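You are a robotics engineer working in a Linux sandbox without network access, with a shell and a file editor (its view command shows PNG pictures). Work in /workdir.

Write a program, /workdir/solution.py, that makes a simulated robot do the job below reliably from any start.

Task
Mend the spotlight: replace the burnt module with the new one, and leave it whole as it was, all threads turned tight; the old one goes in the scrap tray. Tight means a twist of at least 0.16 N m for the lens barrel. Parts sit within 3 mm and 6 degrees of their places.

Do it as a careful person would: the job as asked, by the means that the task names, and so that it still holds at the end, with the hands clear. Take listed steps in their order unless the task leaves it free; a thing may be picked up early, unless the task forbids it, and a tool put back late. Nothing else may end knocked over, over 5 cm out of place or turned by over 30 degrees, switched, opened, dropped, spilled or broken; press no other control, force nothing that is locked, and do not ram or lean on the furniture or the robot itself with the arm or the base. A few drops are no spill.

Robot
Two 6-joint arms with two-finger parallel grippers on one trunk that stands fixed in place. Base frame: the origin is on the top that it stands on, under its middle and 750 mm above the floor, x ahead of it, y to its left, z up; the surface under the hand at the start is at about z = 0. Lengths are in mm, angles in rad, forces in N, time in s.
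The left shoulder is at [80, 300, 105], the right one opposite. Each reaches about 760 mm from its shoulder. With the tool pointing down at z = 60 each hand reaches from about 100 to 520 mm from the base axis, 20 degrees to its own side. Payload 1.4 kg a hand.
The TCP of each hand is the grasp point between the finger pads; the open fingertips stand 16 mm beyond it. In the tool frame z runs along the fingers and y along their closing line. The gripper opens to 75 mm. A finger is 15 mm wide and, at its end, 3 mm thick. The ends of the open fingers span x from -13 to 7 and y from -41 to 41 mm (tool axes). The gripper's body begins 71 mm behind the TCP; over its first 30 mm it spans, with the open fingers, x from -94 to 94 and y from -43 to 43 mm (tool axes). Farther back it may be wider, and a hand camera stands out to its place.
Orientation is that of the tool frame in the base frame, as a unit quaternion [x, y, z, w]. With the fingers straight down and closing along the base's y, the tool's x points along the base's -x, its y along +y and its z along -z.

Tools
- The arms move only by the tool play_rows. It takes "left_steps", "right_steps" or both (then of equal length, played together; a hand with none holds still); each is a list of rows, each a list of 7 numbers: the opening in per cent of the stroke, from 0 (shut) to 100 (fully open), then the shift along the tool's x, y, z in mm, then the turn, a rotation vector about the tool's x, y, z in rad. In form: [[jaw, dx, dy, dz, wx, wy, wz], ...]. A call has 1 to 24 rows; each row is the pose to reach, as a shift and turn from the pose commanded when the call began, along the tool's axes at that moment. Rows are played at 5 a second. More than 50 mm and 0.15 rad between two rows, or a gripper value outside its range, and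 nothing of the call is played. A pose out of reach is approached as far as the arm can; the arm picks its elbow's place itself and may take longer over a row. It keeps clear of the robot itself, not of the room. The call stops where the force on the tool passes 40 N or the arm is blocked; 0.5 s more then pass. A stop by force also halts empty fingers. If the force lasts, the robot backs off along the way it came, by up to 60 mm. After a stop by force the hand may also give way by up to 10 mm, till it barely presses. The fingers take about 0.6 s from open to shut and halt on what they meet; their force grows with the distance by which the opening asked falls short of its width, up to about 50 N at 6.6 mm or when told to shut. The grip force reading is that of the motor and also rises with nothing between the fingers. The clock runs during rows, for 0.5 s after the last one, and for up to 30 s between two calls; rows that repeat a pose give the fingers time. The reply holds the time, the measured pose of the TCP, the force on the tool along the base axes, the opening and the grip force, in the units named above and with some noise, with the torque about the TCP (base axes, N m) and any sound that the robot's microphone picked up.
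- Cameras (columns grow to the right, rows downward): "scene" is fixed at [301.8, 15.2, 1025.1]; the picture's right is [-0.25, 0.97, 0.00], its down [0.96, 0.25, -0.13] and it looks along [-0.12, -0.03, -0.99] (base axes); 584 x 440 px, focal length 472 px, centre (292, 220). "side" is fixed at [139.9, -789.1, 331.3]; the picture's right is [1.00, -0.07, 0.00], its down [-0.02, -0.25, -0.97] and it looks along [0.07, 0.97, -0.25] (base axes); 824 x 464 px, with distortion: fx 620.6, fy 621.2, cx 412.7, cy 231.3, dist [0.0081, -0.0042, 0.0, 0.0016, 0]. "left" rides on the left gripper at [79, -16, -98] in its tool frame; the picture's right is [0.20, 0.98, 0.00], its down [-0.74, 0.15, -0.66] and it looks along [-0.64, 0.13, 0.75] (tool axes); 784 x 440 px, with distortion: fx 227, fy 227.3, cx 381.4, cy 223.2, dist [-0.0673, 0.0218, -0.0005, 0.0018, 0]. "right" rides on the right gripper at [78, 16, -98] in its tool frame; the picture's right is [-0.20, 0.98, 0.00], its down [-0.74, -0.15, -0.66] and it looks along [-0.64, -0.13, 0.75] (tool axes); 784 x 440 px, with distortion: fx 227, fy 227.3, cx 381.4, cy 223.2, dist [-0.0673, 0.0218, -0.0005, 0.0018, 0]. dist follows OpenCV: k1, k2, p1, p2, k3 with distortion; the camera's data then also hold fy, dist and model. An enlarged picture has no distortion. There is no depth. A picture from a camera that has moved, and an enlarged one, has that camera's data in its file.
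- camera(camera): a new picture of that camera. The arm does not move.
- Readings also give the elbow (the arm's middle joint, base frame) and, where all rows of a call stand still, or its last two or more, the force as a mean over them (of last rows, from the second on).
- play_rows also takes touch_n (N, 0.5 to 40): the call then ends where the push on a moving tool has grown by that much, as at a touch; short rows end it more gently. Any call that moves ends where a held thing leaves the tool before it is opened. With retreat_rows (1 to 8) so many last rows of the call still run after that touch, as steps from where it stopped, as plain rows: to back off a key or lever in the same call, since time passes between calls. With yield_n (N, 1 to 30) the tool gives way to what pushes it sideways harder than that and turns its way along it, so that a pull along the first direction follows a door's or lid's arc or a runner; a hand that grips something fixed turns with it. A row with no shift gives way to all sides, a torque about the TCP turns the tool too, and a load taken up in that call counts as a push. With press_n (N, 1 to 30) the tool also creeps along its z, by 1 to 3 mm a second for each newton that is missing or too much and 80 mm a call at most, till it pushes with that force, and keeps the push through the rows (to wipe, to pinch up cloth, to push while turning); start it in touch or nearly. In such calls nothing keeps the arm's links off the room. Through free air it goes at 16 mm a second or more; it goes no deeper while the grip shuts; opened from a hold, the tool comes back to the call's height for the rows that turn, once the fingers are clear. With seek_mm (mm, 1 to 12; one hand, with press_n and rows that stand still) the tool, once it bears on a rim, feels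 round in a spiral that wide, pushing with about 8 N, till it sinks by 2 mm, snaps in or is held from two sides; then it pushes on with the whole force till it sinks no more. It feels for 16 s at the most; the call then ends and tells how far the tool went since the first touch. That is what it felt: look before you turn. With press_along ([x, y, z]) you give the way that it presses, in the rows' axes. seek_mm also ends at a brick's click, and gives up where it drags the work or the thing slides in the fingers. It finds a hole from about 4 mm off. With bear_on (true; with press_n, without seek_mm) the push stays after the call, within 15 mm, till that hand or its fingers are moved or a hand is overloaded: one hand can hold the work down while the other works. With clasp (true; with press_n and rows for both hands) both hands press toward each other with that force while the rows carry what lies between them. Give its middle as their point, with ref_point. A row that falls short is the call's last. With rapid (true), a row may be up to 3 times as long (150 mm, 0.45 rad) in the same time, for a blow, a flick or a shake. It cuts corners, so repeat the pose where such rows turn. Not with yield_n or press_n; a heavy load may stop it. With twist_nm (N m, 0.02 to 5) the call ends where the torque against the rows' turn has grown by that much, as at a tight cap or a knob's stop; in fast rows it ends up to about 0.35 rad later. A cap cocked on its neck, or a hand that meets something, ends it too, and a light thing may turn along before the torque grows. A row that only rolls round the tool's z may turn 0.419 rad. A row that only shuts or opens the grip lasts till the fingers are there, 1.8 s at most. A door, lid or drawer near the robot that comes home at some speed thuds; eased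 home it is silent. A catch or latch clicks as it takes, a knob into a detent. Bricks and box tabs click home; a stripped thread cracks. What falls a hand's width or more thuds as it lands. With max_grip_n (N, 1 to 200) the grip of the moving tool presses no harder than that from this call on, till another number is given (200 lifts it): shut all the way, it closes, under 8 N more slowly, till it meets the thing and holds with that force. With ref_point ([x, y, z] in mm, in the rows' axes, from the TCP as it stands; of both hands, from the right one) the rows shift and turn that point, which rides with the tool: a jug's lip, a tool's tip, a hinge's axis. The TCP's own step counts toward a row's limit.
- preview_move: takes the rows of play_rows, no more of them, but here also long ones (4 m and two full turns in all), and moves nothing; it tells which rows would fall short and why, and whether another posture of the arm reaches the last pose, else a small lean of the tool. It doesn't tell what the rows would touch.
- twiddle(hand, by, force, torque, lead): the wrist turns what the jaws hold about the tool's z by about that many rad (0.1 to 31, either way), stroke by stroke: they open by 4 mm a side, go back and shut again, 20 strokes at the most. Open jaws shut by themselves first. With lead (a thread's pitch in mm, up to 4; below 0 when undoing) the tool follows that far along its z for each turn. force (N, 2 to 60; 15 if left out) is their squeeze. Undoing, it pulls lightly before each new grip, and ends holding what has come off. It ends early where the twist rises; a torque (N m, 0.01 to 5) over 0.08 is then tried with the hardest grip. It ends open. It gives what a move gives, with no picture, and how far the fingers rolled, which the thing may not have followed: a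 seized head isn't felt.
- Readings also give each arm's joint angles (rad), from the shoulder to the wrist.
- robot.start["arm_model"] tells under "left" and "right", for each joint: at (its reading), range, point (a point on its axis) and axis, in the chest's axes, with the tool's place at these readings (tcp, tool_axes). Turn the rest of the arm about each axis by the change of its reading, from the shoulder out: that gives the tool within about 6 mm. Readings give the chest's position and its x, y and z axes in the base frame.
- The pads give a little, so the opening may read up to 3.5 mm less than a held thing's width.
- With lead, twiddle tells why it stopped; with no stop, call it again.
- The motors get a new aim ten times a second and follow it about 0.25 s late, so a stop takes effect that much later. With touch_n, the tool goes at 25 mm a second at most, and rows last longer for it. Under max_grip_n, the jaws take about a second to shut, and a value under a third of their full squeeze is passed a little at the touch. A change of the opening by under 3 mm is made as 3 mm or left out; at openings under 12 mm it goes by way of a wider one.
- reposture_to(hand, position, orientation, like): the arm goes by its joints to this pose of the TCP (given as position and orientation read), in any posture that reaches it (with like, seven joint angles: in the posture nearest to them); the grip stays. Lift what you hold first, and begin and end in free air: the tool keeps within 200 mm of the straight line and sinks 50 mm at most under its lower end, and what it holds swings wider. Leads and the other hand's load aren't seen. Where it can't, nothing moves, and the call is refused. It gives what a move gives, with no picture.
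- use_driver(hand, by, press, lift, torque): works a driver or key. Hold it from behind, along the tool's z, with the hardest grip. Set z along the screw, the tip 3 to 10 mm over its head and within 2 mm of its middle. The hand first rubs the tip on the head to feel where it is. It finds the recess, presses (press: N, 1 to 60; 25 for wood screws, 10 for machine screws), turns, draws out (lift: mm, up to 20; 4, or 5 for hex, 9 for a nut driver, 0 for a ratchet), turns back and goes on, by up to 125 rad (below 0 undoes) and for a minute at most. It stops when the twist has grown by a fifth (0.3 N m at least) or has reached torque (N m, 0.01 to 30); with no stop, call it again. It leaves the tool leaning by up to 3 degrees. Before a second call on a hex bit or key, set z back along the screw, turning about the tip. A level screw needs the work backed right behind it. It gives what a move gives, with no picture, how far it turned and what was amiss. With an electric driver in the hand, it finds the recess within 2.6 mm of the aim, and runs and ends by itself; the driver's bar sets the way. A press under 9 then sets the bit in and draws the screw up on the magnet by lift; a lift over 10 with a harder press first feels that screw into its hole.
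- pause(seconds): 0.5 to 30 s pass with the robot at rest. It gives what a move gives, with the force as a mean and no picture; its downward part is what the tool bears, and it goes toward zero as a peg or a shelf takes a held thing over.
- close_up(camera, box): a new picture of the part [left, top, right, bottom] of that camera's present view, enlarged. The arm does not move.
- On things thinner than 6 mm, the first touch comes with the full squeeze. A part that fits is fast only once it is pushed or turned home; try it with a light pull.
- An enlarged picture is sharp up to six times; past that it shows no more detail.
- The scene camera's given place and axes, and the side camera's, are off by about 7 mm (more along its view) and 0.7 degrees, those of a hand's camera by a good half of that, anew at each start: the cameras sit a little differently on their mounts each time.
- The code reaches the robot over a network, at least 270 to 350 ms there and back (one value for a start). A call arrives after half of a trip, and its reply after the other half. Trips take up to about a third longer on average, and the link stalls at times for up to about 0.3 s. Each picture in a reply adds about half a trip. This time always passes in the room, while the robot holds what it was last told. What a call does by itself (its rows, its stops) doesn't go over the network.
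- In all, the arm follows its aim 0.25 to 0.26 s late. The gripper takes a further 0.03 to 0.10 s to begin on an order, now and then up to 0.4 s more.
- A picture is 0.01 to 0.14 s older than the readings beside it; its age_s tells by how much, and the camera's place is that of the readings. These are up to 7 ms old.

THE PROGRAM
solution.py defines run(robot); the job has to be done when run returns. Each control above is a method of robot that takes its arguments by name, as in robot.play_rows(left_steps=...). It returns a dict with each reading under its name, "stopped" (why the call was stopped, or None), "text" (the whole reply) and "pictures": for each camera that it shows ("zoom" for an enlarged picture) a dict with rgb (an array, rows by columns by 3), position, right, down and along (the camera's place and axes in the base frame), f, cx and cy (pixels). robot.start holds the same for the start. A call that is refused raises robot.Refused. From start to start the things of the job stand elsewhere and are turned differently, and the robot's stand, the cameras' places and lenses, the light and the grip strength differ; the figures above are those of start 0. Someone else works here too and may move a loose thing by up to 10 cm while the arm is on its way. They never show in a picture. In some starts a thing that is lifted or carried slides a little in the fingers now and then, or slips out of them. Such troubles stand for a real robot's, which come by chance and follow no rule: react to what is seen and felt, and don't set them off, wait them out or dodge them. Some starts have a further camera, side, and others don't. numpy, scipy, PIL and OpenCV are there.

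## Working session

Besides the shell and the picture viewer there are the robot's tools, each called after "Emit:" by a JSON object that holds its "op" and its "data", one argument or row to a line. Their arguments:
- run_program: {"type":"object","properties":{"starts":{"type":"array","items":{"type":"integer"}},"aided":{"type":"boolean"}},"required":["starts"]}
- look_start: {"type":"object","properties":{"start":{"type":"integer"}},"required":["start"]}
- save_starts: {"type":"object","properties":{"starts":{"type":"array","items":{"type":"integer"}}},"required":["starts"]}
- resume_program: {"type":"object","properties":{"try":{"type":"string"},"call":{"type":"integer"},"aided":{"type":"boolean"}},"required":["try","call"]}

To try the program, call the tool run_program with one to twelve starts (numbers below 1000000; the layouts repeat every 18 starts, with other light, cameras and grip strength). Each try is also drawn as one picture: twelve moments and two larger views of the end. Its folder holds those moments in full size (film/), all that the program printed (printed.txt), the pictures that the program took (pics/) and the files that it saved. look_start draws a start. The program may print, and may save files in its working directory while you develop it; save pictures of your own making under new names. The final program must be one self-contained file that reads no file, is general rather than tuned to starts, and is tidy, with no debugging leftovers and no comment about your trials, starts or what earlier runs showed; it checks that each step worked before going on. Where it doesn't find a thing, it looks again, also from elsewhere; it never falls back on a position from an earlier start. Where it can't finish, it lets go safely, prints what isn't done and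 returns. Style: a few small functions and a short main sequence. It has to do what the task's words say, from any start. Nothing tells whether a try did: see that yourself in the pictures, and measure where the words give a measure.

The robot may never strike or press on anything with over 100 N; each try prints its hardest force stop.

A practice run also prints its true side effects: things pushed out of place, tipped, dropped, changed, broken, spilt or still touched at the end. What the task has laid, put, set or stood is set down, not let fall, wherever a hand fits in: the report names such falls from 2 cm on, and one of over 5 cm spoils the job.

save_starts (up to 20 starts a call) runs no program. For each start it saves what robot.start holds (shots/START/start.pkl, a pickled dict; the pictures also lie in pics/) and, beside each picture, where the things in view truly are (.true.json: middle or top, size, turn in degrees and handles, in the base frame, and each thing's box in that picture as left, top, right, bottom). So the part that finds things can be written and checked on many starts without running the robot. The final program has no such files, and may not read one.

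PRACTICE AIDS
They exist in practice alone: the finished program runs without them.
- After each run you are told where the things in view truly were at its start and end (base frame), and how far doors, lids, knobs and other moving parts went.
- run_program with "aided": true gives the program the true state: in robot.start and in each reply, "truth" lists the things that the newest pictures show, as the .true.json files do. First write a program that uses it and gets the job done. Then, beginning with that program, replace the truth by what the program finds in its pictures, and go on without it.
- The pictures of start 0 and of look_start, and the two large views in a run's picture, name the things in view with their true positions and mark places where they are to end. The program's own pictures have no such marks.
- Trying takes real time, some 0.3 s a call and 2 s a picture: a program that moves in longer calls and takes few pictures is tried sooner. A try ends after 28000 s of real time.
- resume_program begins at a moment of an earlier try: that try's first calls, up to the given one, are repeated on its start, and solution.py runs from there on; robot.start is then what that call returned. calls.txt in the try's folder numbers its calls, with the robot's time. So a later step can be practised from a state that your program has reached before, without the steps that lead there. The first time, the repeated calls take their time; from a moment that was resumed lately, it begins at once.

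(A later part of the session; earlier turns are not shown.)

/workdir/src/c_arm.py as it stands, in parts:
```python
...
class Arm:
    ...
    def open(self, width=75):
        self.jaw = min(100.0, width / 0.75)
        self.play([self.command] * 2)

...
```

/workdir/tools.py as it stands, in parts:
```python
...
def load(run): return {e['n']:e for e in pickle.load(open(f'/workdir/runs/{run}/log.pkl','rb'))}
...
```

```bash
cd /workdir && cat src/c_arm.py src/d_bench.py
```

```text
# ---------------------------------------------------------------- the arms

class Arm:
    """One arm with its hand camera. Its soft joints make the pose reading inexact, so a Kalman
    filter keeps six joint offsets and a local pose offset, taught by what the camera sees."""

    JOINTS = [0, 1, 3, 4, 5, 6]

    def __init__(self, robot, side):
        self.robot, self.side = robot, side
        model, chest = robot.start["arm_model"][side], robot.start["chest position"]
        self.zero, self.limits, self.axes, points = (
            np.array(model[key])[self.JOINTS] for key in ("at", "range", "axis", "point"))
        self.points = points + chest
        self.tool = pose(Rotation.from_matrix(np.array(model["tool_axes"]).T).as_matrix(),
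                         np.add(model["tcp"], chest))
        upper, fore = np.diff(self.points[1:4], axis=0)
        straight = self.zero[2] - np.arccos(upper @ fore / norm(upper) / norm(fore))
        self.limits[2, 0] = straight + 0.35
        self.note(robot.start)
        self.command, self.jaw, self.calibrated = self.reading, 100.0, False
        self.lens = robot.start["pictures"][side]
        self.mount = inv(self.reading) @ Shot(self.lens).pose
        self.forget()

    def note(self, reply):
        get = lambda name: reply[f"{self.side}_{name}"]
        self.reading = pose(Rotation.from_quat(get("orientation")).as_matrix(), get("position"))
        self.angles = np.array(get("joint angles"))[self.JOINTS]
        self.opening, self.twist = get("opening"), get("moment")[2]
        self.reply, self.force = reply, get("force")  #DEV

    def forward(self, angles):
        """The tool's pose and its Jacobian."""
        T, points, axes = pose(), [], []
        for axis, point, R in zip(self.axes, self.points, rot(self.axes * (angles - self.zero)[:, None])):
            points.append(apply(T, point))
            axes.append(T[:3, :3] @ axis)
            T = T @ pose(R, point - R @ point)
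        T = T @ self.tool
        return T, np.c_[np.cross(axes, T[:3, 3] - points), axes].T

    def solve(self, goal):
        """Joint angles that reach the goal, or None."""
        angles, scale = self.zero.copy(), np.repeat([1 / 300, 1], 3)
        angles[0] = self.bearing(goal)
        for _ in range(16):
            T, J = self.forward(angles)
            miss, J = gap(goal, T) * scale, J * scale[:, None]
            if abs(miss).max() < 1e-3:
                return angles
            change = np.linalg.solve(J.T @ J + 1e-4 * np.eye(6), J.T @ miss)
            angles += change * min(1, 0.5 / abs(change).max())
        return None

    def margin(self, goal):
        """How far the joints stay from their limits, and the camera from the shoulder."""
        angles = self.solve(goal)
        if angles is None:
            return -1.0
        room = (norm(apply(goal, self.mount[:3, 3]) - self.points[1]) - 85) / 100
        return min(room, *(angles - self.limits[:, 0]), *(self.limits[:, 1] - angles))

    def bearing(self, T):
        return np.arctan2(T[1, 3] - self.points[0, 1], T[0, 3] - self.points[0, 0])

    def polar(self, T):
        """Bearing, radius and height from the arm's foot; heading from the bearing, dip, roll."""
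        bearing = self.bearing(T)
        angles = Rotation.from_matrix(rot(-bearing * UP) @ T[:3, :3] @ FLIP).as_euler("ZYX")
        return np.r_[bearing, norm(T[:2, 3] - self.points[0, :2]), T[2, 3], angles]

    def from_polar(self, values):
        bearing, radius, z, *angles = values
        return (upright(self.points[0] * [1, 1, 0], bearing)
                @ pose(Rotation.from_euler("ZYX", angles).as_matrix() @ FLIP, [radius, 0, z]))

    def forget(self):
        self.offsets, self.taught_at = np.zeros(12), self.angles
        self.doubt = np.diag(np.r_[np.full(6, 0.02), 15, 15, 3, 0.01, 0.01, 0.03] ** 2)

    def effect(self, angles):
        return np.c_[self.forward(angles)[1], np.eye(6)]

    def where(self):
        return nudge(self.reading, self.effect(self.angles) @ self.offsets)

    def aim(self, goal):
        """The reading at which the tool is truly at the goal."""
        angles = self.solve(goal)
        return nudge(goal, -self.effect(self.angles if angles is None else angles) @ self.offsets)

    def learn(self, true_pose):
        moved = min(1, 2 * norm(self.angles - self.taught_at)) + 0.05
        self.doubt[6:, 6:] += np.diag(np.repeat([2, 0.006], 3) ** 2) * moved
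        H, noise = self.effect(self.angles), np.diag(np.repeat([0.1, 0.003], 3) ** 2)
        gain = self.doubt @ H.T @ inv(H @ self.doubt @ H.T + noise)
        self.offsets = self.offsets + gain @ gap(true_pose, self.where())
        self.doubt, self.taught_at = self.doubt - gain @ H @ self.doubt, self.angles

    def play(self, commands, **options):
        """Run through commanded poses; tell whether a touch or a twist ended the move."""
        for k in range(0, len(commands), 24):
            batch = commands[k:k + 24]
            rows = [[self.jaw, *gap(inv(self.command) @ T, pose()).tolist()] for T in batch]
            reply = self.robot.play_rows(**{f"{self.side}_steps": rows}, **options)
            self.note(reply)
            dev_play(self, batch, options)  #DEV
            self.command = self.reading
            if reply["stopped"] and options:
                return True
            if reply["stopped"] or "out of reach" in reply["text"]:
                raise Trouble(f"the {self.side} arm did not get where it was sent")
            self.command = batch[-1]
        return False

    def line(self, start, end, step=35):
        a, b = self.polar(start), self.polar(end)
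        way, spin = norm((b - a)[:3] * [max(a[1], b[1]), 1, 1]), abs(b - a)[[0, 3, 4, 5]].sum()
        count = int(max(way / step, spin / 0.12)) + 1
        return [self.from_polar(values) for values in np.linspace(a, b, count + 1)[1:]]

    def shift(self, change, step=15, **options):
        """Move the command by a change, so that the joints keep the lag that they have."""
        end = nudge(self.command, np.pad(change, (0, 6 - len(change))))
        return self.play(self.line(self.command, end, step) + [end], **options)

    def creep(self, goal, across, up):
        """Close in on a pose by slow steps: the joints stick, and then slip by a few mm."""
        for gain in [1] + [0.7] * 11:
            miss = gap(goal, self.where())
            if norm(miss[:2]) < across and abs(miss[2]) < up and norm(miss[3:]) < 0.02:
                return
            self.shift(gain * miss, 1.5)

    def travel(self, goal, height):
        """Rise, swing round at the nearer radius, clear of what stands farther out, and sink."""
        a, b = self.polar(self.where()), self.polar(goal)
        stops = np.array([a, a, b, b])
        stops[:, 2] = np.maximum(height, stops[:, 2] * [1, 0, 0, 1])
        stops[1:3, 1] = np.clip(stops[1:3, 1], 230, max(230, min(a[1], b[1])))
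        if norm(goal[:2, 3] - self.where()[:2, 3]) < 60:
            stops = stops[[0, 3]]
        commands = [self.command]
        for stop in [self.aim(self.from_polar(values)) for values in stops]:
            while self.margin(stop) < 0.03 and stop[2, 3] > height - 50:
                stop[2, 3] -= 5
            commands += self.line(commands[-1], stop)
        commands += self.line(commands[-1], self.aim(goal))
        self.play(commands[1:] + commands[-1:])

    def open(self, width=75):
        self.jaw = min(100.0, width / 0.75)
        self.play([self.command] * 2)

    def shut(self, force):
        self.jaw = 0.0
        self.play([self.command] * 2, max_grip_n=force)

    def holds(self, part):
        return abs(self.opening + 1 - 2 * part.radius) < 3.5

    def picture(self, points, border=10):
        """An enlarged picture of the given points."""
        camera = self.where() @ self.mount
        seen = apply(inv(camera), points)
        pixels = seen[:, :2] / np.maximum(seen[:, 2:], 20) * self.lens["f"]
        pixels += [self.lens["cx"], self.lens["cy"]]
        size = np.array(self.lens["rgb"].shape[1::-1])
        low = np.clip(pixels.min(0) - border, 0, size - 40)
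        box = np.r_[low, np.clip(pixels.max(0) + border, low + 40, size)].astype(int).tolist()
        reply = self.robot.close_up(camera=self.side, box=box)
        shot = Shot(reply["pictures"]["zoom"])
        shot.pose = camera
        dev_shot(self, shot, reply)  #DEV
        return shot

    def finger_screens(self):
        """Cylinders round the fingers, in the camera's frame."""
        return [(inv(self.mount) @ upright([x, side * (self.opening / 2 + y), 0]), radius, -70, top)
                for side in (-1, 1) for x, y, radius, top in ((2, 3, 7, 17), (-4, 10, 15, 0))]

    def calibrate(self):
        """Find where the camera really sits, from the open fingers in its picture."""
        edges = fingers_shape(self.opening)
        shot, fits = self.picture(apply(self.where(), edges[:, :3]), 22), []
        for depth in (-12, -6, 0, 6, 12):
            T = upright(depth * UP) @ inv(self.mount)
            T = pose(T[:3, :3], next(shot.guesses(T, lambda eye: edges, 0.1), T)[:3, 3])
            fits.append(shot.fit(T, lambda eye: edges, sway=0.002))
        T, share = max(fits, key=lambda fit: fit[1])
        dev_draw(T)  #DEV
        dev('mount', self.side, inv(T)[:3, 3], [round(f[1], 2) for f in fits])  #DEV
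        self.calibrated = share > 0.7
        if self.calibrated:
            self.mount = inv(T)


# ---------------------------------------------------------------- the table from above

CELL = 2.0
GRID = np.mgrid[0:640:CELL, -480:480:CELL, 0:1].reshape(3, 320, 480).transpose(1, 2, 0)
TABLE = np.array([78.0, 113.0, 98.0])


def top_view(shot, z):
    """The picture laid onto a level grid, with its colours matched to the table's."""
    points = apply(inv(shot.pose), GRID + z * UP)
    pixels = shot.pixels(points)
    view = shot.sample(pixels) + 1
    view[(points[..., 2] < 20) | ((pixels < 0) | (pixels > shot.size)).any(-1)] = 0
    green = (view[..., 1] > 1.15 * view[..., 0]) & (view[..., 1] > view[..., 2])
    return view * TABLE / np.median(view[green], axis=0) if green.any() else view


def is_green(view):
    return (view[..., 1] > 1.22 * view[..., 0]) & (view[..., 1] > view[..., 2])


def is_table(view):
    """Green, and about as bright as the table round it: the shiny cup mirrors the colour."""
    level = np.where(is_green(view), view[..., 1], TABLE[1]).clip(1, 255).astype(np.uint8)
    return is_green(view) & (abs(np.log(level / cv2.medianBlur(level, 41))) < 0.3)


def is_tray(view):
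    return (view[..., 0] > 1.45 * view[..., 1]) & (view[..., 2] > 0.75 * view[..., 1])


def distance_to(T):
    return norm(GRID[..., :2] - T[:2, 3], axis=-1)


def square_reach(points, T):
    """How far points lie from the middle of a square at pose T, measured along its sides."""
    return abs(apply(inv(T), points)[..., :2]).max(-1)


def cell_of(T):
    return tuple(np.clip((T[:2, 3] - GRID[0, 0, :2]) // CELL, 0, [319, 479]).astype(int))


def best_place(score):
    return GRID[np.unravel_index(score.argmax(), score.shape)]


def room_in(mask):
    return CELL * cv2.distanceTransform(np.pad(mask, 1).astype(np.uint8), cv2.DIST_L2, 5)[1:-1, 1:-1]


def filled(mask, cells):
    return cv2.morphologyEx(mask.astype(np.uint8), cv2.MORPH_CLOSE, np.ones((cells, cells))) > 0


def mean_over(image, mask):
    return cv2.filter2D(image.astype(np.float32), -1, (mask / mask.sum()).astype(np.float32))


def find_body(shot):
    """The spotlight's foot: a dark square with bare table all round."""
    view, patch, found = top_view(shot, 15), GRID[:111, :111] - GRID[55, 55], []
    bare = is_green(view)
    dark = ~bare & ~is_tray(view) & (view.max(-1) < 110) & (view[..., 2] < 1.5 * view[..., 0])
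    for yaw in np.radians(np.arange(0, 90, 3)):
        reach = square_reach(patch, upright(0 * UP, yaw))
        score = (mean_over(dark, (reach > 48) & (reach < 66))
                 * mean_over(bare, (reach > 66) & (reach < 78)))
        found.append((score.max(), upright(best_place(score), yaw)))
    score, T = max(found, key=lambda item: item[0])
    dev('find body', score, T[:2, 3])  #DEV
    return T if score > 0.5 else None


def find_tray(shot):
    """The middle of the red tray's floor, whatever lies in it."""
    room = room_in(filled(is_tray(top_view(shot, 24)), 25))
    dev('find tray', room.max(), GRID[room > room.max() - 5].mean(0))  #DEV
    return upright(GRID[room > room.max() - 5].mean(0) + 4 * UP) if room.max() > 40 else None


def find_part(shot, part, taken):
    """A free-standing patch of the part's colour, round and of its size at both foot and top."""
    foot, top = (top_view(shot, share * part.height) for share in (0.1, 0.9))
    solid = [filled(~is_table(view) & ~is_tray(view), 3) for view in (foot, top)]
    solid = solid[0] & solid[1] & ~taken
    reach = norm(GRID[:61, :61] - GRID[30, 30], axis=-1) - part.radius
    score = mean_over(solid, reach < 0) - 2 * mean_over(solid, (reach > 7) & (reach < 17))
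    tint = np.log((mean_over(top, reach < -3) + 10) / np.add(part.colour, 10))
    score -= 0.2 * abs(tint.mean(-1)) + 0.6 * np.sqrt(3) * tint.std(-1)
    dev('find', part.name, score.max(), best_place(score), mean_over(top, reach < -3)[np.unravel_index(score.argmax(), score.shape)], 'next', score[distance_to(upright(best_place(score))) > 40].max())  #DEV
    return upright(best_place(score)) if score.max() > 0.45 else None


# ---------------------------------------------------------------- the things, and ways to get at them

HEADINGS = np.radians(np.arange(-90, 91, 15))
LEANS = np.radians([20, 30, 10])
HAND_BALLS = np.array([[0, -38, 6, 10], [0, 38, 6, 10], [0, -45, -40, 15], [0, 45, -40, 15],
                       [0, -40, -90, 30], [0, 40, -90, 30], [45, 0, -95, 25], [80, 0, -95, 28]])


class Thing:
    """Its pose is that of the middle of its foot; its seat is that height on the spotlight."""

    def __init__(self, name, shape, radius, height, seat=0.0, grip_z=0.0, grip_n=0, colour=None):
        self.name, self.shape, self.radius, self.height = name, shape, radius, height
        self.seat, self.grip_z, self.grip_n, self.colour = seat, grip_z, grip_n, colour
        self.hull = np.vstack([rim(radius, z, n=16)[:, :3] for z in (0, height)])
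        self.pose = None


class Bench:
    """A part is in the stack on the spotlight, lies loose, or is held by the arm in use."""

    def __init__(self, robot):
        self.robot, self.arms = robot, [Arm(robot, "right"), Arm(robot, "left")]
        self.body = Thing("spotlight", body_shape, 38, 62)
        self.tray = Thing("scrap tray", None, 80, 24)
        self.barrel = Thing("lens barrel", barrel_shape, 27, 58.1, 62, 46, 25, (52, 55, 54))
        self.cup = Thing("reflector cup", cup_shape, 20, 22.2, 85, 22, 8, (60, 68, 64))
        self.burnt = Thing("burnt module", burnt_shape, 19, 17, 74, 20, 20, (85, 55, 37))
        self.new = Thing("new module", new_shape, 19, 17, 74, 20, 20, (200, 190, 160))
        self.stack, self.loose = [self.burnt, self.cup, self.barrel], [self.new]
        self.arm = self.held = self.grasp = self.lost = None
        self.bare = self.in_tray = self.clutter = None
        self.setbacks, self.chance = 0, np.random.default_rng(0)

    def top(self):
        """The height of the spotlight as it stands now."""
        return max([PIN_TOP] + [part.seat + part.height for part in self.stack])

    def clear_height(self, part=None):
        """At this height the hand passes over the spotlight, with the part that it may hold."""
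        others = [other.seat + other.height for other in self.stack if other is not part]
        below = part.grip_z if part else 0
        return max(max([PIN_TOP] + others) + below, self.top() + FINGER_REACH) + 15

    def rest(self, arm, swing=0.7):
        """Take an arm out to its side, where it hides nothing."""
        goal = arm.from_polar([swing * np.sign(arm.points[0, 1]), 260, 160, 0, -0.05, 0])
        if norm(goal[:3, 3] - arm.where()[:3, 3]) > 40:
            arm.travel(goal, self.clear_height(self.held))

    def locate(self, finder, scene, *arguments):
        """Look for a thing in the scene camera's picture, then through each empty hand's camera."""
        found = finder(scene, *arguments)
        for arm in self.arms:
            if found is None and not (self.held and arm is self.arm):
                inward = -np.sign(arm.points[0, 1])
                arm.travel(arm.from_polar([0.3 * inward, 240, 180, 0.4 * inward, -0.2, 0]), 180)
                found = finder(arm.picture(GRID[::40, ::40].reshape(-1, 3)), *arguments)
                self.rest(arm)
        return found

    def survey(self):
        """Find all the things anew, and map where the table is free."""
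        for arm in self.arms:
            self.rest(arm)
        box = [0, 0, *self.robot.start["pictures"]["scene"]["rgb"].shape[1::-1]]
        reply = self.robot.close_up(camera="scene", box=box)
        scene = Shot(reply["pictures"]["zoom"])
        dev_survey(self, reply)  #DEV
        body, self.tray.pose = self.locate(find_body, scene), self.locate(find_tray, scene)
        if body is None or self.tray.pose is None:
            raise Trouble("the spotlight or the tray is not in sight")
        old = self.body.pose
        if old is None or norm(body[:2, 3] - old[:2, 3]) > 6 or abs(wrap(yaw_of(body) - yaw_of(old), np.pi / 2)) > 0.1:
            self.body.pose = body
        view, taken = top_view(scene, 15), square_reach(GRID, body) < 74
        dev_image('survey', view)  #DEV
        for part in sorted(self.loose, key=lambda part: (part is self.lost, part is self.cup)):
            part.pose = self.locate(find_part, scene, part, taken)
            if part.pose is not None:
                taken |= distance_to(part.pose) < part.radius + 0.3 * part.height + 4
            elif part is self.lost:
                self.loose.remove(part)
                self.stack.append(part)
            else:
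                raise Trouble(f"the {part.name} is not in sight")
        for part in self.stack:
            part.pose = at_height(self.body.pose, part.seat)
        self.bare, self.in_tray = is_table(view), filled(is_tray(view), 25) & (distance_to(self.tray.pose) < 110)
        self.tray.hull = GRID[::4, ::4][self.in_tray[::4, ::4]] + 28 * UP - self.tray.pose[:3, 3]
        for arm in self.arms:
            taken |= distance_to(upright(arm.points[0])) < 110
        other = ~is_green(view) & ~taken & (room_in(~self.in_tray) > 8)
        self.clutter = GRID[::4, ::4][(room_in(other) > 4)[::4, ::4]] + 300 * UP

    def obstacles(self, place):
        """The upper outlines of all that stands on the table, but for what is at the place."""
        plate = GRID[:66:5, :66:5].reshape(-1, 3) - GRID[0, 0] + [-65, -65, 26]
        others = [thing for thing in [self.body, self.tray] + self.stack + self.loose
                  if norm(thing.pose[:2, 3] - place[:2]) > 30]
        return np.vstack([self.clutter, apply(self.body.pose, plate)]
                         + [apply(thing.pose, thing.hull) for thing in others])

    def ease(self, arm, point, heading, lean, height):
        """From 1 down to -1: how well the hand can be at the point, and come there from a height."""
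        goal, tops = hand_pose(point, heading, lean), self.obstacles(point)
        away = apply(goal, HAND_BALLS[:, :3])[:, None] - tops
        room = (np.maximum(norm(away[..., :2], axis=-1), away[..., 2]) - HAND_BALLS[:, 3:]).min()
        swing = abs(wrap(heading - arm.bearing(goal)))
        if room < 0 or swing > 1.65:
            return -1.0
        reach = min(arm.margin(goal) / 0.3, arm.margin(at_height(goal, height)) / 0.15)
        return max(-1, min(1, room / 15, reach) * (1 - 0.1 * swing))

    def best_heading(self, arm, point, lean, height, headings=None):
        if headings is None:
            headings = arm.bearing(upright(point)) + HEADINGS
        return max((self.ease(arm, point, heading, lean, height), heading) for heading in headings)

    def plan(self, part, target=None, keyed=False):
        """The arm, heading and lean that suit both taking the part and putting it at the target.
        After a setback chance has a say, so that the same way is not tried over and over."""
        height, source, plans = self.clear_height(part), part.pose[:3, 3] + part.grip_z * UP, []
        for arm in self.arms:
            for cost, lean in zip((0, 0.2, 0.25), LEANS):
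                cost += 0.1 * (arm is not self.arm) + norm(source - arm.points[0]) / 1000
                put = 1.0
                if target is not None:
                    point = target[:3, 3] + part.grip_z * UP
                    put = self.best_heading(arm, point, lean, height)[0]
                for heading in arm.bearing(part.pose) + HEADINGS:
                    take = self.ease(arm, source, heading, lean, height)
                    if take <= 0:
                        continue
                    if keyed:
                        turned = heading + yaw_of(target) - yaw_of(part.pose)
                        put = self.best_heading(arm, point, lean, height, (turned, turned + np.pi))[0]
                    luck = 0.1 * self.setbacks * self.chance.random()
                    plans.append((min(take, put if put > 0 else -1) - cost + luck, arm, heading, lean))
        if not plans:
            raise Trouble(f"no hand can get at the {part.name}")
        dev('plan', part.name, [(round(p[0], 2), p[1].side, round(np.degrees(p[2])), round(np.degrees(p[3]))) for p in sorted(plans, key=lambda p: -p[0])[:3]])  #DEV
        return max(plans, key=lambda plan: plan[0])[1:]

    def free_spot(self, arms):
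        """A place on the bare table, well clear of everything and easy for the arms."""
        free = self.bare.copy()
        for part in self.loose:
            free &= distance_to(part.pose) > part.radius + 10
        stretch = np.max([abs(distance_to(upright(arm.points[0])) - 320) for arm in arms], axis=0)
        score = np.minimum(room_in(free), 85) - 0.5 * np.maximum(stretch - 70, 0)
        score -= 0.08 * distance_to(self.body.pose) + 100 * (GRID[..., 0] < 170)
        return upright(best_place(score))
```

```bash
cd /workdir && cat src/e_job.py src/z_dev.py; cat build.sh rep.sh ed.py
```

```text
# ---------------------------------------------------------------- the work

class Job(Bench):
    def use(self, arm):
        """Bring an arm into service, with the other one out of its way."""
        if self.arm not in (None, arm):
            self.rest(self.arm)
        self.arm = arm
        for swing in (0.7, 0.3, 1.1, 0.0):
            if not arm.calibrated:
                self.rest(arm, swing)
                arm.open()
                arm.calibrate()
        if not arm.calibrated:
            raise Trouble(f"the {arm.side} camera does not show the fingers clearly")

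    def place_of(self, part):
        return self.arm.where() @ self.grasp if part is self.held else part.pose

    def screens(self, but=None):
        """The fingers and what they hold, as cylinders in the camera's frame."""
        screens, part = self.arm.finger_screens(), self.held
        if part and part is not but:
            screens.append((inv(self.arm.mount) @ self.grasp, part.radius + 1.5, -1, part.height))
        return screens

    def spotlight_shape(self, eye):
        edges = body_shape(eye)
        for part in self.stack:
            edges = past(edges, eye, part.radius + 1.5, part.seat + 0.5, part.seat + part.height + 4)
        return edges

    def fix(self, shot=None, span=0.25):
        """Teach the arm where it is, from the spotlight's body."""
        arm, body = self.arm, self.body
        if shot is None:
            shot = arm.picture(apply(body.pose, np.vstack([body.hull, rim(85, 25)[:, :3]])), 38)
        T, share = shot.find(inv(shot.pose) @ body.pose, self.spotlight_shape, span, self.screens())
        true_pose = body.pose @ inv(arm.mount @ T)
        surprise = gap(true_pose, arm.where())
        dev_draw(T)  #DEV
        dev('fix %.2f' % share, fmt(surprise))  #DEV
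        if share < 0.55 or norm(surprise[:3]) > 60 or norm(surprise[3:]) > 0.2:
            raise Trouble("the spotlight is not where it was")
        arm.learn(true_pose)

    def observe(self, part, spans=(0.04, 0.2)):
        """Measure a part's pose; over the spotlight, measure the spotlight in the same picture."""
        arm, points = self.arm, apply(self.place_of(part), part.hull)
        on_body = norm(self.place_of(part)[:2, 3] - self.body.pose[:2, 3]) < 30
        if on_body:
            points = np.vstack([points, apply(self.body.pose, rim(39, 59)[:, :3])])
        for span in spans:
            shot = arm.picture(points, 200 * span)
            if on_body:
                self.fix(shot, span)
            camera, screens = arm.where() @ arm.mount, self.screens(but=part)
            T, share = shot.find(inv(camera) @ self.place_of(part), part.shape, span, screens)
            if part in (self.burnt, self.new):
                T = shot.spin(T, holes_shape, np.radians(np.arange(-90, 90, 4)))
                T, share = shot.fit(T, part.shape, screens, widths=(8, 5, 3, 2, 2))
            dev_draw(T)  #DEV
            dev('see %s %.2f' % (part.name, share), fmt(gap(camera @ T, self.place_of(part))), 'at ' + fmt(gap(camera @ T, at_height(self.body.pose, 0))) if on_body else '', dev_truth(part.name))  #DEV
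            if share > 0.58 and norm(gap(camera @ T, self.place_of(part))[:3]) < 40:
                part.pose = camera @ T
                if part is self.held:
                    self.grasp = arm.mount @ T
                return
        raise Trouble(f"the {part.name} is not where it should be")

    def hover(self, part, arm, heading, lean):
        """Bring the open hand over a part, above all loose things, and look at it."""
        self.use(arm)
        arm.open(2 * part.radius + 22)
        z = max(part.pose[2, 3] + part.height, self.barrel.height - 6) + FINGER_REACH + 18
        arm.travel(hand_pose(at_height(part.pose, z)[:3, 3], heading, lean), self.clear_height())
        if part in self.stack:
            self.fix()
        self.observe(part, (0.2,))

    def reach_for(self, part, arm, heading, lean):
        """Bring the open fingers round a part, looking at it on the way."""
        self.hover(part, arm, heading, lean)
        goal = lambda z: hand_pose(part.pose[:3, 3] + z * UP, heading, lean)
        for z in (part.height + FINGER_REACH + 6, part.grip_z + 4):
            arm.shift(gap(goal(z), arm.where()), 4)
            self.observe(part)
        arm.creep(goal(part.grip_z), 1.5, 1.3)

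    def grip(self, part):
        self.arm.shut(part.grip_n)
        if not self.arm.holds(part):
            raise Trouble(f"the fingers did not close on the {part.name}")

    def lift(self, part):
        """Raise the gripped part straight up and see that it came along."""
        arm = self.arm
        z = self.clear_height(part) if part in self.stack else part.grip_z + 25
        (self.stack if part in self.stack else self.loose).remove(part)
        self.held, self.grasp, self.lost = part, inv(arm.where()) @ part.pose, None
        arm.play(arm.line(arm.command, arm.aim(at_height(arm.where(), z)), 8))
        self.observe(part)

    def take(self, part, target=None, keyed=False):
        """Pick a part up, in a way that suits putting it at the target."""
        if keyed:
            self.hover(part, *self.plan(part, target))
        self.reach_for(part, *self.plan(part, target, keyed))
        self.grip(part)
        self.observe(part)
        self.lift(part)

    def carry(self, place, z, keyed=False):
        """Carry the held part upright to a height over a place; give the pose that it is to have."""
        arm, part, hand = self.arm, self.held, inv(self.grasp)
        height, turned = self.clear_height(part), yaw_of(place) + yaw_of(hand)
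        ease, heading = self.best_heading(arm, place[:3, 3] + part.grip_z * UP, np.arccos(-hand[2, 2]),
                                          height, (turned, turned + np.pi) if keyed else None)
        if ease <= 0:
            raise Trouble(f"the {arm.side} hand cannot bring the {part.name} to its place")
        goal = upright(place[:3, 3], heading - yaw_of(hand))
        arm.travel(at_height(goal, z) @ hand, height)
        return goal

    def steer(self, goal, tolerance):
        """Bring the held part to a pose in free air."""
        for _ in range(4):
            self.observe(self.held)
            miss = gap(goal, self.held.pose)
            dev('   miss', fmt(miss))  #DEV
            if norm(miss[:2]) < tolerance and abs(miss[2]) < 3 + tolerance and norm(miss[3:]) < 0.03:
                return
            self.arm.creep(goal @ inv(self.grasp), 0.8 * tolerance, 2.5 + tolerance)

    def lower(self, goal, above, tolerance):
        """Lower the held part from a height until it rests at the goal, and let go of it there."""
        arm, part = self.arm, self.held
        for _ in range(5):
            self.steer(at_height(goal, above), tolerance)
            touched = arm.shift((goal[2, 3] - part.pose[2, 3] - 35) * UP, 3, touch_n=5)
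            self.observe(part)
            if touched and part.pose[2, 3] < goal[2, 3] + 1 + tolerance:
                break
            arm.shift((above - part.pose[2, 3]) * UP, 8)
        else:
            raise Trouble(f"the {part.name} does not come to rest at its place")
        self.held = None
        (self.stack if goal[2, 3] > 50 else self.loose).append(part)
        arm.open(2 * part.radius + 16)
        arm.shift((part.height - part.grip_z + FINGER_REACH + 12) * UP)
        self.observe(part)

    def set_down(self, place):
        self.lower(self.carry(place, 45), 45, 9)

    def sweep(self, lean):
        """The headings between which the hand can turn the barrel."""
        arm, point = self.arm, self.barrel.pose[:3, 3] + self.barrel.grip_z * UP
        middle, ends = self.best_heading(arm, point, lean, point[2] + 50)[1], []
        for side in (-1, 1):
            end = middle
            while abs(end - middle) < 0.9 and self.ease(arm, point, end + 0.16 * side, lean, point[2] + 45) > 0.3:
                end += 0.16 * side
            ends.append(end)
        return ends

    def stroke(self, start, end, lean, rise, turn=0.12, **options):
        """Turn the hand about the spotlight's axis, at the height of the barrel's grip."""
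        arm, barrel = self.arm, self.barrel
        point = self.body.pose[:3, 3] + (barrel.pose[2, 3] + barrel.grip_z) * UP
        commands = [arm.aim(hand_pose(point + rise * t * UP, start + (end - start) * t, lean))
                    for t in np.linspace(0, 1, int(abs(end - start) / turn) + 2)[1:]]
        return arm.play(commands + commands[-1:], **options)

    def strokes(self, way):
        """Undo (1) or do up (-1) the barrel. After each stroke, tell whether it ran up tight."""
        barrel = self.barrel
        arm, _, lean = self.plan(barrel)
        self.use(arm)
        start, end = self.sweep(lean)[::way]
        dev('sweep', np.degrees([start, end]))  #DEV
        for heading in ((start + end) / 2, end):
            arm.travel(hand_pose(self.body.pose[:3, 3] + 155 * UP, heading, lean), 155)
            self.fix()
        self.reach_for(barrel, arm, start, lean)
        rise = PITCH * (end - start) / (2 * np.pi)
        for _ in range(int(5 * PITCH / max(abs(rise), 0.1))):
            self.grip(barrel)
            if way > 0:
                stopped = self.stroke(start, end, lean, rise)
            else:
                turn = 0.12 if barrel.pose[2, 3] > barrel.seat + 1.5 else 0.03
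                stopped = self.stroke(start, end, lean, rise - 2, turn, twist_nm=TIGHT - 0.05)
            self.observe(barrel)
            yield stopped
            arm.open()
            self.stroke(yaw_of(arm.where()), start, lean, 0)
        raise Trouble("the lens barrel's thread does not come to its end")

    def unscrew(self):
        """Undo the barrel until it follows a light pull, and lift it off."""
        barrel = self.barrel
        for _ in self.strokes(1):
            before = barrel.pose[2, 3]
            if before > THREAD_TOP - 1:
                self.arm.shift(7 * UP)
                self.observe(barrel)
                if barrel.pose[2, 3] > before + 2.5:
                    return self.lift(barrel)
                self.arm.shift(-7 * UP)

    def resists(self):
        """Twist the gripped barrel on in small steps: does it stand the twist that counts as tight?"""
        for _ in range(12):
            self.arm.shift(np.r_[0, 0, 0, -0.02 * UP])
            if self.arm.twist > TIGHT:
                return True
        return False

    def find_pins(self):
        """Turn the frame of the square body so that its x axis runs through the pins."""
        body, point = self.body, self.body.pose[:3, 3] + 115 * UP
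        ways = {arm: self.best_heading(arm, point, LEANS[0], 130) for arm in self.arms}
        arm = max(ways, key=lambda arm: ways[arm][0] + 0.3 * (arm is self.arm))
        self.use(arm)
        arm.travel(hand_pose(point, ways[arm][1], LEANS[0]), self.clear_height())
        self.fix()
        shot = arm.picture(apply(body.pose, rim(24, 77)[:, :3]))
        body.pose = shot.pose @ shot.spin(inv(shot.pose) @ body.pose, pins_shape, (0, np.pi / 2))

    # The steps. Each may be begun again from whatever state a setback has left.

    def take_off(self, part):
        if part in self.stack:
            self.unscrew() if part is self.barrel else self.take(part)
            self.set_down(self.free_spot([self.arm]))

    def scrap(self, part):
        if part in self.stack or not self.in_tray[cell_of(part.pose)]:
            self.take(part, self.tray.pose)
            self.carry(self.tray.pose, 95)
            floor = find_tray(self.arm.picture(apply(self.tray.pose, rim(140, 20)[:, :3])))
            if floor is None:
                raise Trouble("the scrap tray is not where it was")
            self.set_down(floor)

    def put_on(self, part):
        self.take_off(part)
        keyed, rest_z = part is self.new, THREAD_TOP if part is self.barrel else part.seat
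        if keyed:
            self.find_pins()
        seat = at_height(self.body.pose, rest_z)
        self.take(part, seat, keyed)
        goal = self.carry(seat, self.top() + 12, keyed)
        self.fix()
        self.lower(goal, self.top() + 6, 0.6)
        if norm(gap(part.pose, goal)[:3]) > 2.5:
            raise Trouble(f"the {part.name} does not sit right")

    def screw_on(self, barrel):
        self.put_on(barrel)
        for stopped in self.strokes(-1):
            if stopped and barrel.pose[2, 3] < barrel.seat + 1 and self.resists():
                return self.arm.open()

    def recover(self):
        """After a setback: see whether the hand still holds its part, and take the arm away."""
        arm, part = self.arm, self.held
        if self.lost in self.stack:
            self.stack.remove(self.lost)
            self.loose.append(self.lost)
        if arm:
            arm.note(self.robot.pause(seconds=1))
            if part and not arm.holds(part):
                self.held, self.lost = None, part
                self.loose.append(part)
            if not self.held:
                arm.open(arm.opening + 16)
            self.rest(arm)
            arm.forget()

    def attempt(self, step, part):
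        """Do a step, beginning with a fresh look and an empty hand; tell whether it worked."""
        dev('STEP', step.__name__, part.name)  #DEV
        for self.setbacks in range(6):
            try:
                if self.setbacks:
                    self.recover()
                self.survey()
                if self.held:
                    self.set_down(self.free_spot(self.arms))
                    self.survey()
                step(part)
                return True
            except (Trouble, self.robot.Refused) as trouble:
                dev('TROUBLE', trouble)  #DEV
                print(f"Setback: {trouble}")
        return False

    def give_up(self):
        """Take the arm aside, and there put down what it may still hold."""
        with suppress(Trouble, self.robot.Refused):
            self.recover()
            if self.held and self.arm.shift(-180 * UP, 4, touch_n=5):
                self.arm.open()
                self.arm.shift(80 * UP)


def run(robot):
    job = Job(robot)
    steps = [(job.take_off, job.barrel), (job.take_off, job.cup), (job.scrap, job.burnt),
             (job.put_on, job.new), (job.put_on, job.cup), (job.screw_on, job.barrel),
             (job.scrap, job.burnt)]    # the last step only makes sure of it
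    while steps and job.attempt(*steps[0]):
        steps.pop(0)
    if steps:
        job.give_up()
        print("Not done:", ", ".join(f"{step.__name__} {part.name}" for step, part in steps))


# ================================================================ development only
import re, pickle, traceback, time
np.set_printoptions(suppress=True, linewidth=220, precision=2, legacy='1.25')
D = dict(n=0, log=[], truth={}, last=None, clock=0, calls=0)
def fmt(e): return '%s %s' % (e[:3].round(1), np.degrees(e[3:]).round(1))
def dev(*a): print('[%d %.0fs]' % (D['n'], D['clock']), *a)
def dev_truth(name):
    t = D['truth'].get(name)
    return '' if t is None else 'TRUE %s yaw %s tilt %s z %s' % (t['centre'][:2], t['yaw'], t['tilt'], t['foot_top_z'][0])
def dev_flush():
    if D['last'] is not None:
        shot, im = D['last']; cv2.imwrite('p%03d.jpg' % D['n'], im, [cv2.IMWRITE_JPEG_QUALITY, 85]); D['last'] = None
def dev_shot(arm, shot, reply):
    dev_flush(); D['n'] += 1; D['last'] = (shot, shot.rgb[:, :, ::-1].copy())
    D['truth'] = {t['name']: t for t in reply.get('truth') or []}
    if KEEP: D['log'].append(dict(n=D['n'], pic=reply['pictures']['zoom'], truth=D['truth'], where=arm.where(), mount=arm.mount, opening=arm.opening, side=arm.side))
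def dev_survey(job, reply):
    if KEEP: D['log'].append(dict(n=-len(D['log']) - 1, pic=reply['pictures']['zoom'], truth={t['name']: t for t in reply.get('truth') or []}, loose=[p.name for p in job.loose]))
FITS = {}
def dev_fit(shot, T, u, good): FITS[T.tobytes()] = u, good
def dev_draw(T, im=None):
    if im is None: im = D['last'][1]
    for p, g in zip(*FITS.get(T.tobytes(), ((), ()))): cv2.circle(im, tuple(int(v) for v in np.clip(p, -9, 2000) * 16), 20, (0, 255, 0) if g else (0, 0, 255), -1, cv2.LINE_AA, 4)
    FITS.clear()
def dev_image(name, view): cv2.imwrite('%s%03d.jpg' % (name, D['n']), np.clip(view[:, :, ::-1], 0, 255).astype(np.uint8))
def dev_play(arm, batch, options):
    r = arm.reply; D['clock'] = r['clock']
    extra = [l for l in r['text'].split('\n') if l and not re.match(r'(left|right)_(pos|ori|for|mom|open|fin|joi|elb|mean)|(left|right) joints allow|chest|clock', l)]
    dev('   play', arm.side[0], len(batch), options or '', 'p', arm.where()[:3, 3].round(1), 'lag', fmt(gap(batch[-1], arm.reading)), 'F', arm.force, 'Mz', arm.twist, 'open', arm.opening, *extra)
KEEP = True
_run = run
def run(robot):
    t = time.time()
    try: _run(robot)
    except Exception: print(traceback.format_exc()[-900:])
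    finally:
        dev_flush(); print('real', time.time() - t)
        if KEEP: pickle.dump(D['log'], open('log.pkl', 'wb'))
#!/bin/bash
# build.sh dev|final
cd /workdir
if [ "$1" = final ]; then cat src/[a-y]_*.py | grep -v '#DEV' > solution.py; else cat src/*.py > solution.py; fi
python3 -m py_compile solution.py && wc -l solution.py
#!/bin/bash
# rep.sh RUN : troubles and ends of each try
for d in $(ls -d /workdir/runs/$1_* | sort -V); do echo "== $(basename $d) $(tail -1 $d/calls.txt)"; grep -E "TROUBLE|Not done|Error|Traceback" $d/printed.txt | cut -c1-160; done
def sub(path, a, b):
    path='/workdir/src/'+path; s=open(path).read(); assert s.count(a)==1,(path,a,s.count(a)); open(path,'w').write(s.replace(a,b))
def cut(path, a, b, new):
    path='/workdir/src/'+path; s=open(path).read(); i=s.index(a); j=s.index(b,i) if b else len(s); open(path,'w').write(s[:i]+new+s[j:])
```

```bash
cd /workdir && cat s10.py; echo; cat s2.py; ls runs; ./rep.sh 023
```

```text
exec(open('tools.py').read()); import os
cache='/tmp/sur.pkl'
if not os.path.exists(cache) or 'new' in sys.argv:
    C=[]
    for run in sorted(glob.glob('runs/02[3-9]_*/log.pkl')+glob.glob('runs/0[3-9]*/log.pkl')):
        last=None
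        for e in pickle.load(open(run,'rb')):
            if e['n']<0 and e['loose']!=last and e['truth']: last=e['loose']; C.append((run.split('/')[1],e))
    pickle.dump(C,open(cache,'wb'))
C=pickle.load(open(cache,'rb'))
dev_image=lambda *a:None; dev_survey=lambda *a:None; rows=[]
def dev(*a):
    if a[0]=='find': rows.append(a[1:])
S=pickle.load(open('shots/0/start.pkl','rb')); stat={}
for run,e in C:
    class R:
        start=S
        def close_up(self,camera,box): return {'pictures':{'zoom':e['pic']}}
    j=Job(R()); j.rest=lambda a:None; j.locate=lambda f,sc,*a:f(sc,*a); j.search=lambda *a:None; j.loose=[t for t in (j.barrel,j.new,j.burnt,j.cup) if t.name in e['loose']]; j.stack=[]
    rows.clear()
    try: j.survey()
    except Exception as x: print(run,repr(x))
    off=j.body.pose[:2,3]-e['truth']['spotlight body']['centre'][:2]
    for r in rows:
        t=e['truth'].get(r[0]); d=norm(r[2][:2]-off-t['centre'][:2]) if t else -1
        if d>15 or d<0: print(run,r[0],'off',round(d),'score %.2f'%r[1],t and t['foot_top_z'])
        else: stat.setdefault(r[0],[]).append((r[1],r[5],*r[3]))
for k,v in stat.items(): v=np.array(v); print(k,len(v),'own',np.sort(v[:,0])[:5],'next',np.sort(v[:,1])[-4:],'colour',v[:,2:].min(0),np.median(v[:,2:],0),v[:,2:].max(0))

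exec(open('solution.py').read()); import json,sys
dev=lambda *a:None
for i in range(int(sys.argv[1]),int(sys.argv[2])):
    s=pickle.load(open(f'shots/{i}/start.pkl','rb'))
    class R:
        start=s
        def close_up(self,camera,box): return {'pictures':{'zoom':s['pictures'][camera]}}
    t={x['name']:x for x in json.load(open(f'shots/{i}/pics/000_scene.true.json'))['things']}
    j=Job(R()); j.rest=lambda a:None; dev_image=lambda *a:None; t0=time.time()
    j.locate=lambda f,sc,*a:f(sc,*a)
    try: j.survey()
    except Trouble as e: print(i,e); continue
    print(i,*[(th.pose[:2,3]-t[n]['centre'][:2]).round() if n in t else None for th,n in((j.body,'spotlight body'),(j.new,'new module'),(j.tray,'scrap tray'))],np.degrees(wrap(yaw_of(j.body.pose)-np.radians(t['spotlight body']['yaw']),np.pi/2)).round(),round(time.time()-t0,1),end=' ')
    try:
        a,h,l=j.plan(j.barrel); j.arm=a; print('   sweep',a.side,np.degrees(l).round(),np.degrees(np.array(j.sweep(l))-a.bearing(j.body.pose)).round(),j.free_spot([a])[:2,3],end=' '); j.stack=[j.burnt]; j.plan(j.burnt,j.tray.pose); j.stack=[]
    except Trouble as e: print(i,e)
    print(round(time.time()-t0,1))
002_start1
003_start6
004_start6
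005_start6
006_start14
006_start17
006_start4
006_start9
007_start6
008_start6
009_start13
009_start6
010_start6
011_start6
012_start6
013_start6
014_start6
015_start0
015_start1
015_start2
015_start3
015_start4
015_start5
016_start0
019_start0
019_start1
019_start2
019_start27
019_start4
019_start42
020_start2
021_start2
022_start2
022_start4
022_start42
023_start10
023_start11
023_start12
023_start13
023_start14
023_start15
023_start2
023_start3
023_start42
023_start5
023_start7
023_start8
== 023_start2 316 667.5 s close_up
== 023_start3 405 836.4 s close_up
[43 287s] TROUBLE the left arm did not get where it was sent
[76 477s] TROUBLE the left arm did not get where it was sent
[77 498s] TROUBLE the reflector cup is not where it should be
== 023_start5 276 646.9 s play_rows
[61 405s] TROUBLE the reflector cup is not where it should be
[64 447s] TROUBLE the reflector cup is not where it should be
[67 490s] TROUBLE the reflector cup is not where it should be
[72 539s] TROUBLE the reflector cup is not where it should be
[77 589s] TROUBLE the reflector cup is not where it should be
[80 634s] TROUBLE the reflector cup is not where it should be
Not done: put_on reflector cup, screw_on lens barrel, scrap burnt module
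== 023_start7 346 679.3 s close_up
[36 238s] TROUBLE the fingers did not close on the burnt module
== 023_start8 356 708.9 s close_up
[29 213s] TROUBLE the right arm did not get where it was sent
[60 397s] TROUBLE the right arm did not get where it was sent
== 023_start10 194 391.9 s play_rows
[36 250s] TROUBLE the left camera does not show the fingers clearly
[40 276s] TROUBLE the left camera does not show the fingers clearly
[44 303s] TROUBLE the left camera does not show the fingers clearly
[48 330s] TROUBLE the left camera does not show the fingers clearly
[52 358s] TROUBLE the left camera does not show the fingers clearly
[56 384s] TROUBLE the left camera does not show the fingers clearly
Not done: scrap burnt module, put_on new module, put_on reflector cup, screw_on lens barrel, scrap burnt module
== 023_start11 357 702.7 s close_up
== 023_start12 381 752.8 s close_up
== 023_start13 187 456.3 s play_rows
[20 173s] TROUBLE the right arm did not get where it was sent
[25 204s] TROUBLE the right arm did not get where it was sent
[29 242s] TROUBLE the burnt module is not where it should be
[33 282s] TROUBLE the burnt module is not where it should be
[37 322s] TROUBLE the burnt module is not where it should be
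[41 363s] TROUBLE the burnt module is not where it should be
[45 404s] TROUBLE the burnt module is not where it should be
[49 444s] TROUBLE the burnt module is not where it should be
Not done: scrap burnt module, put_on new module, put_on reflector cup, screw_on lens barrel, scrap burnt module
== 023_start14 321 644.0 s close_up
== 023_start15 345 665.7 s close_up
== 023_start42 322 638.7 s close_up
```

View /workdir/start0/pics/000_scene.png

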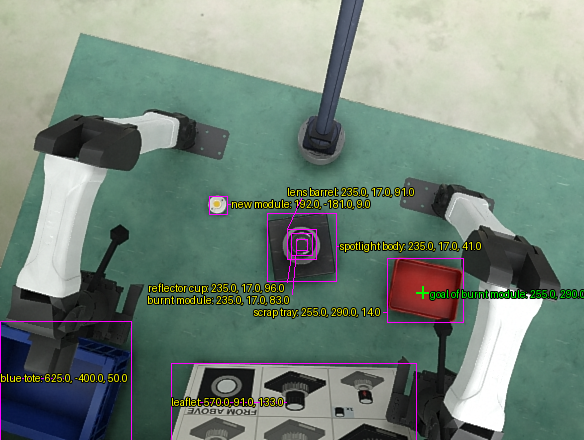

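```bash
cd /workdir && cat tools.py; python3 s10.py; cat > s11.py <<'EOF'
import pickle,cv2,sys,numpy as np
C=pickle.load(open('/tmp/sur.pkl','rb'))
print(len(C))
for i,(run,e) in enumerate(C):
    if run in sys.argv[1:]:
        print(i,run,e['loose'],{k:(v['centre'],v['tilt']) for k,v in e['truth'].items() if k in('reflector cup','burnt module','new module','lens barrel')})
        cv2.imwrite(f'v/sur{i}.png',e['pic']['rgb'][:,:,::-1])
EOF
python3 s11.py 023_start3 023_start5 023_start13
```

```text
exec(open('/workdir/solution.py').read()); import glob,sys
def refine(views,model,G,free,widths=(8,6,5,4,3,3,2,2,2)):
    for w in widths:
        A=np.eye(len(free))*5.0; b=np.zeros(len(free))
        for v in views:
            s,T,scr=v[:3]; T,sh=s.fit(T,lambda e:model(e,G),scr,widths=(w,)); v[1]=T; v[3:]=[sh]
            eye=inv(T)[:3,3]; E0=model(eye,G); E,u,n=s.outline(T,lambda e:E0,scr)
            ok=np.array([(E0==r).all(1).argmax() for r in E]); d,q=s.steps(E,u,n,w); X=apply(T,E[:,:3])
            g=np.c_[n,-(n*X[:,:2]).sum(1)/X[:,2]]*s.f/X[:,2:]@T[:3,:3]; J=np.c_[g,np.cross(E[:,:3],g)]
            K=np.array([((model(eye,{**G,k:G[k]+1e-6})[ok,:3]-E[:,:3])/1e-6*g).sum(1) for k in free]).T
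            sg=max(.7,w/2); k=q/(1+(d/sg)**2)**2
            P=np.linalg.inv(J.T@(J*k[:,None])+np.eye(6)*1e-6); B=K.T@(J*k[:,None])
            A+=K.T@(K*k[:,None])-B@P@B.T; b+=K.T@(k*d)-B@P@(J.T@(k*d))
        x=np.linalg.solve(A,b); x*=min(1,1.0/abs(x).max())
        for k,dx in zip(free,x): G[k]+=float(dx)
    print({k:round(G[k],2) for k in G}); print('sd',dict(zip(free,(np.sqrt(np.diag(np.linalg.inv(A)))*.5).round(2).tolist())))
def load(run): return {e['n']:e for e in pickle.load(open(f'/workdir/runs/{run}/log.pkl','rb'))}
def fscreens(e):
    a=Arm.__new__(Arm); a.mount=e['mount']; a.opening=e['opening']; return a.finger_screens()
def draw(s,T,shape,scr=()):
    T,sh=s.fit(T,shape,scr,widths=(2,)); im=s.rgb[:,:,::-1].copy(); dev_draw(T,im); cv2.putText(im,'%.2f'%sh,(5,430),0,.7,(0,255,255),2); return im
def sheet(ims,cols=3,k=.8,name='v/a.png'):
    ims=[cv2.resize(i,None,fx=k,fy=k,interpolation=cv2.INTER_AREA) for i in ims]; ims+=[0*ims[0]]*(-len(ims)%cols)
    cv2.imwrite('/workdir/'+name,np.vstack([np.hstack(ims[i:i+cols]) for i in range(0,len(ims),cols)]))
023_start13 Trouble('the reflector cup is not in sight')
023_start13 reflector cup off 201 score 0.21 [85.0, 107.0]
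023_start3 reflector cup off 492 score 0.77 [0.0, 22.0]
023_start3 reflector cup off 492 score 0.78 [0.0, 22.0]
023_start5 Trouble('the reflector cup is not in sight')
023_start5 burnt module off 423 score 0.63 [4.0, 21.0]
023_start5 reflector cup off 422 score 0.39 [0.0, 22.0]
new module 46 own [0.74 0.74 0.93 0.93 0.93] next [0.7  0.71 0.73 0.75] colour [172.07 166.83 134.51] [191.57 186.77 154.92] [215.14 206.46 175.  ]
lens barrel 55 own [0.71 0.71 0.88 0.89 0.9 ] next [0.38 0.42 0.42 0.45] colour [42.36 45.84 44.21] [60.88 64.46 62.85] [78.86 79.72 79.28]
reflector cup 30 own [0.74 0.74 0.75 0.76 0.78] next [0.32 0.34 0.34 0.34] colour [45.07 55.05 50.36] [57.36 68.23 63.3 ] [77.51 84.42 81.77]
burnt module 39 own [0.63 0.7  0.72 0.72 0.72] next [0.63 0.63 0.63 0.64] colour [71.29 53.21 36.24] [76.86 57.03 39.86] [84.32 64.26 46.63]
76
17 023_start13 ['new module'] {'new module': ([451.0, -112.0, 9.0], 0), 'reflector cup': ([303.0, -106.0, 96.0], 0), 'lens barrel': ([303.0, -106.0, 91.0], 0), 'burnt module': ([303.0, -106.0, 83.0], 0)}
18 023_start13 ['new module', 'lens barrel'] {'new module': ([451.0, -112.0, 9.0], 0), 'reflector cup': ([302.0, -107.0, 96.0], 0), 'lens barrel': ([320.0, -199.0, 29.0], 0), 'burnt module': ([302.0, -107.0, 83.0], 0)}
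19 023_start13 ['new module', 'lens barrel', 'reflector cup'] {'new module': ([451.0, -112.0, 9.0], 0), 'reflector cup': ([302.0, -106.0, 96.0], 0), 'lens barrel': ([320.0, -199.0, 29.0], 0), 'burnt module': ([302.0, -107.0, 83.0], 0)}
41 023_start3 ['new module'] {'new module': ([221.0, 116.0, 9.0], 0), 'reflector cup': ([206.0, -152.0, 96.0], 0), 'lens barrel': ([207.0, -152.0, 91.0], 0), 'burnt module': ([207.0, -152.0, 83.0], 0)}
42 023_start3 ['new module', 'lens barrel'] {'new module': ([221.0, 116.0, 9.0], 0), 'reflector cup': ([206.0, -153.0, 96.0], 0), 'lens barrel': ([342.0, -221.0, 29.0], 0), 'burnt module': ([206.0, -153.0, 83.0], 0)}
43 023_start3 ['new module', 'lens barrel', 'reflector cup'] {'new module': ([221.0, 116.0, 9.0], 0), 'reflector cup': ([271.0, -6.0, 11.0], 0), 'lens barrel': ([342.0, -221.0, 29.0], 0), 'burnt module': ([206.0, -153.0, 83.0], 0)}
44 023_start3 ['new module', 'lens barrel', 'reflector cup', 'burnt module'] {'new module': ([221.0, 116.0, 9.0], 0), 'reflector cup': ([271.0, -6.0, 11.0], 0), 'lens barrel': ([342.0, -221.0, 29.0], 0), 'burnt module': ([181.0, 27.0, 9.0], 0)}
45 023_start3 ['lens barrel', 'reflector cup', 'burnt module'] {'new module': ([206.0, -152.0, 83.0], 0), 'reflector cup': ([271.0, -6.0, 11.0], 0), 'lens barrel': ([342.0, -221.0, 29.0], 0), 'burnt module': ([206.0, 232.0, 13.0], 0)}
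46 023_start3 ['lens barrel', 'burnt module', 'reflector cup'] {'new module': ([206.0, -152.0, 83.0], 0), 'reflector cup': ([261.0, -11.0, 11.0], 0), 'lens barrel': ([342.0, -221.0, 29.0], 0), 'burnt module': ([206.0, 232.0, 13.0], 0)}
47 023_start3 ['lens barrel', 'burnt module'] {'new module': ([206.0, -152.0, 83.0], 0), 'reflector cup': ([207.0, -151.0, 96.0], 0), 'lens barrel': ([342.0, -221.0, 29.0], 0), 'burnt module': ([206.0, 232.0, 13.0], 0)}
48 023_start3 ['burnt module'] {'new module': ([207.0, -152.0, 83.0], 0), 'reflector cup': ([207.0, -151.0, 96.0], 0), 'lens barrel': ([206.0, -152.0, 91.0], 0), 'burnt module': ([206.0, 232.0, 13.0], 0)}
56 023_start5 ['new module'] {'new module': ([286.0, -195.0, 9.0], 0), 'reflector cup': ([157.0, 0.0, 96.0], 0), 'lens barrel': ([157.0, 0.0, 91.0], 0), 'burnt module': ([157.0, 0.0, 83.0], 0)}
57 023_start5 ['new module', 'lens barrel'] {'new module': ([286.0, -195.0, 9.0], 0), 'reflector cup': ([157.0, -1.0, 96.0], 0), 'lens barrel': ([295.0, -78.0, 29.0], 0), 'burnt module': ([157.0, -1.0, 83.0], 0)}
58 023_start5 ['new module', 'lens barrel', 'reflector cup'] {'new module': ([286.0, -195.0, 9.0], 0), 'reflector cup': ([398.0, -157.0, 11.0], 0), 'lens barrel': ([295.0, -78.0, 29.0], 0), 'burnt module': ([157.0, -1.0, 83.0], 0)}
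59 023_start5 ['new module', 'lens barrel', 'reflector cup', 'burnt module'] {'new module': ([286.0, -195.0, 9.0], 0), 'reflector cup': ([398.0, -157.0, 11.0], 0), 'lens barrel': ([295.0, -78.0, 29.0], 0), 'burnt module': ([252.0, 240.0, 13.0], 0)}
60 023_start5 ['lens barrel', 'reflector cup', 'burnt module'] {'new module': ([157.0, -1.0, 83.0], 0), 'reflector cup': ([398.0, -157.0, 11.0], 0), 'lens barrel': ([295.0, -78.0, 29.0], 0), 'burnt module': ([252.0, 240.0, 13.0], 0)}
```

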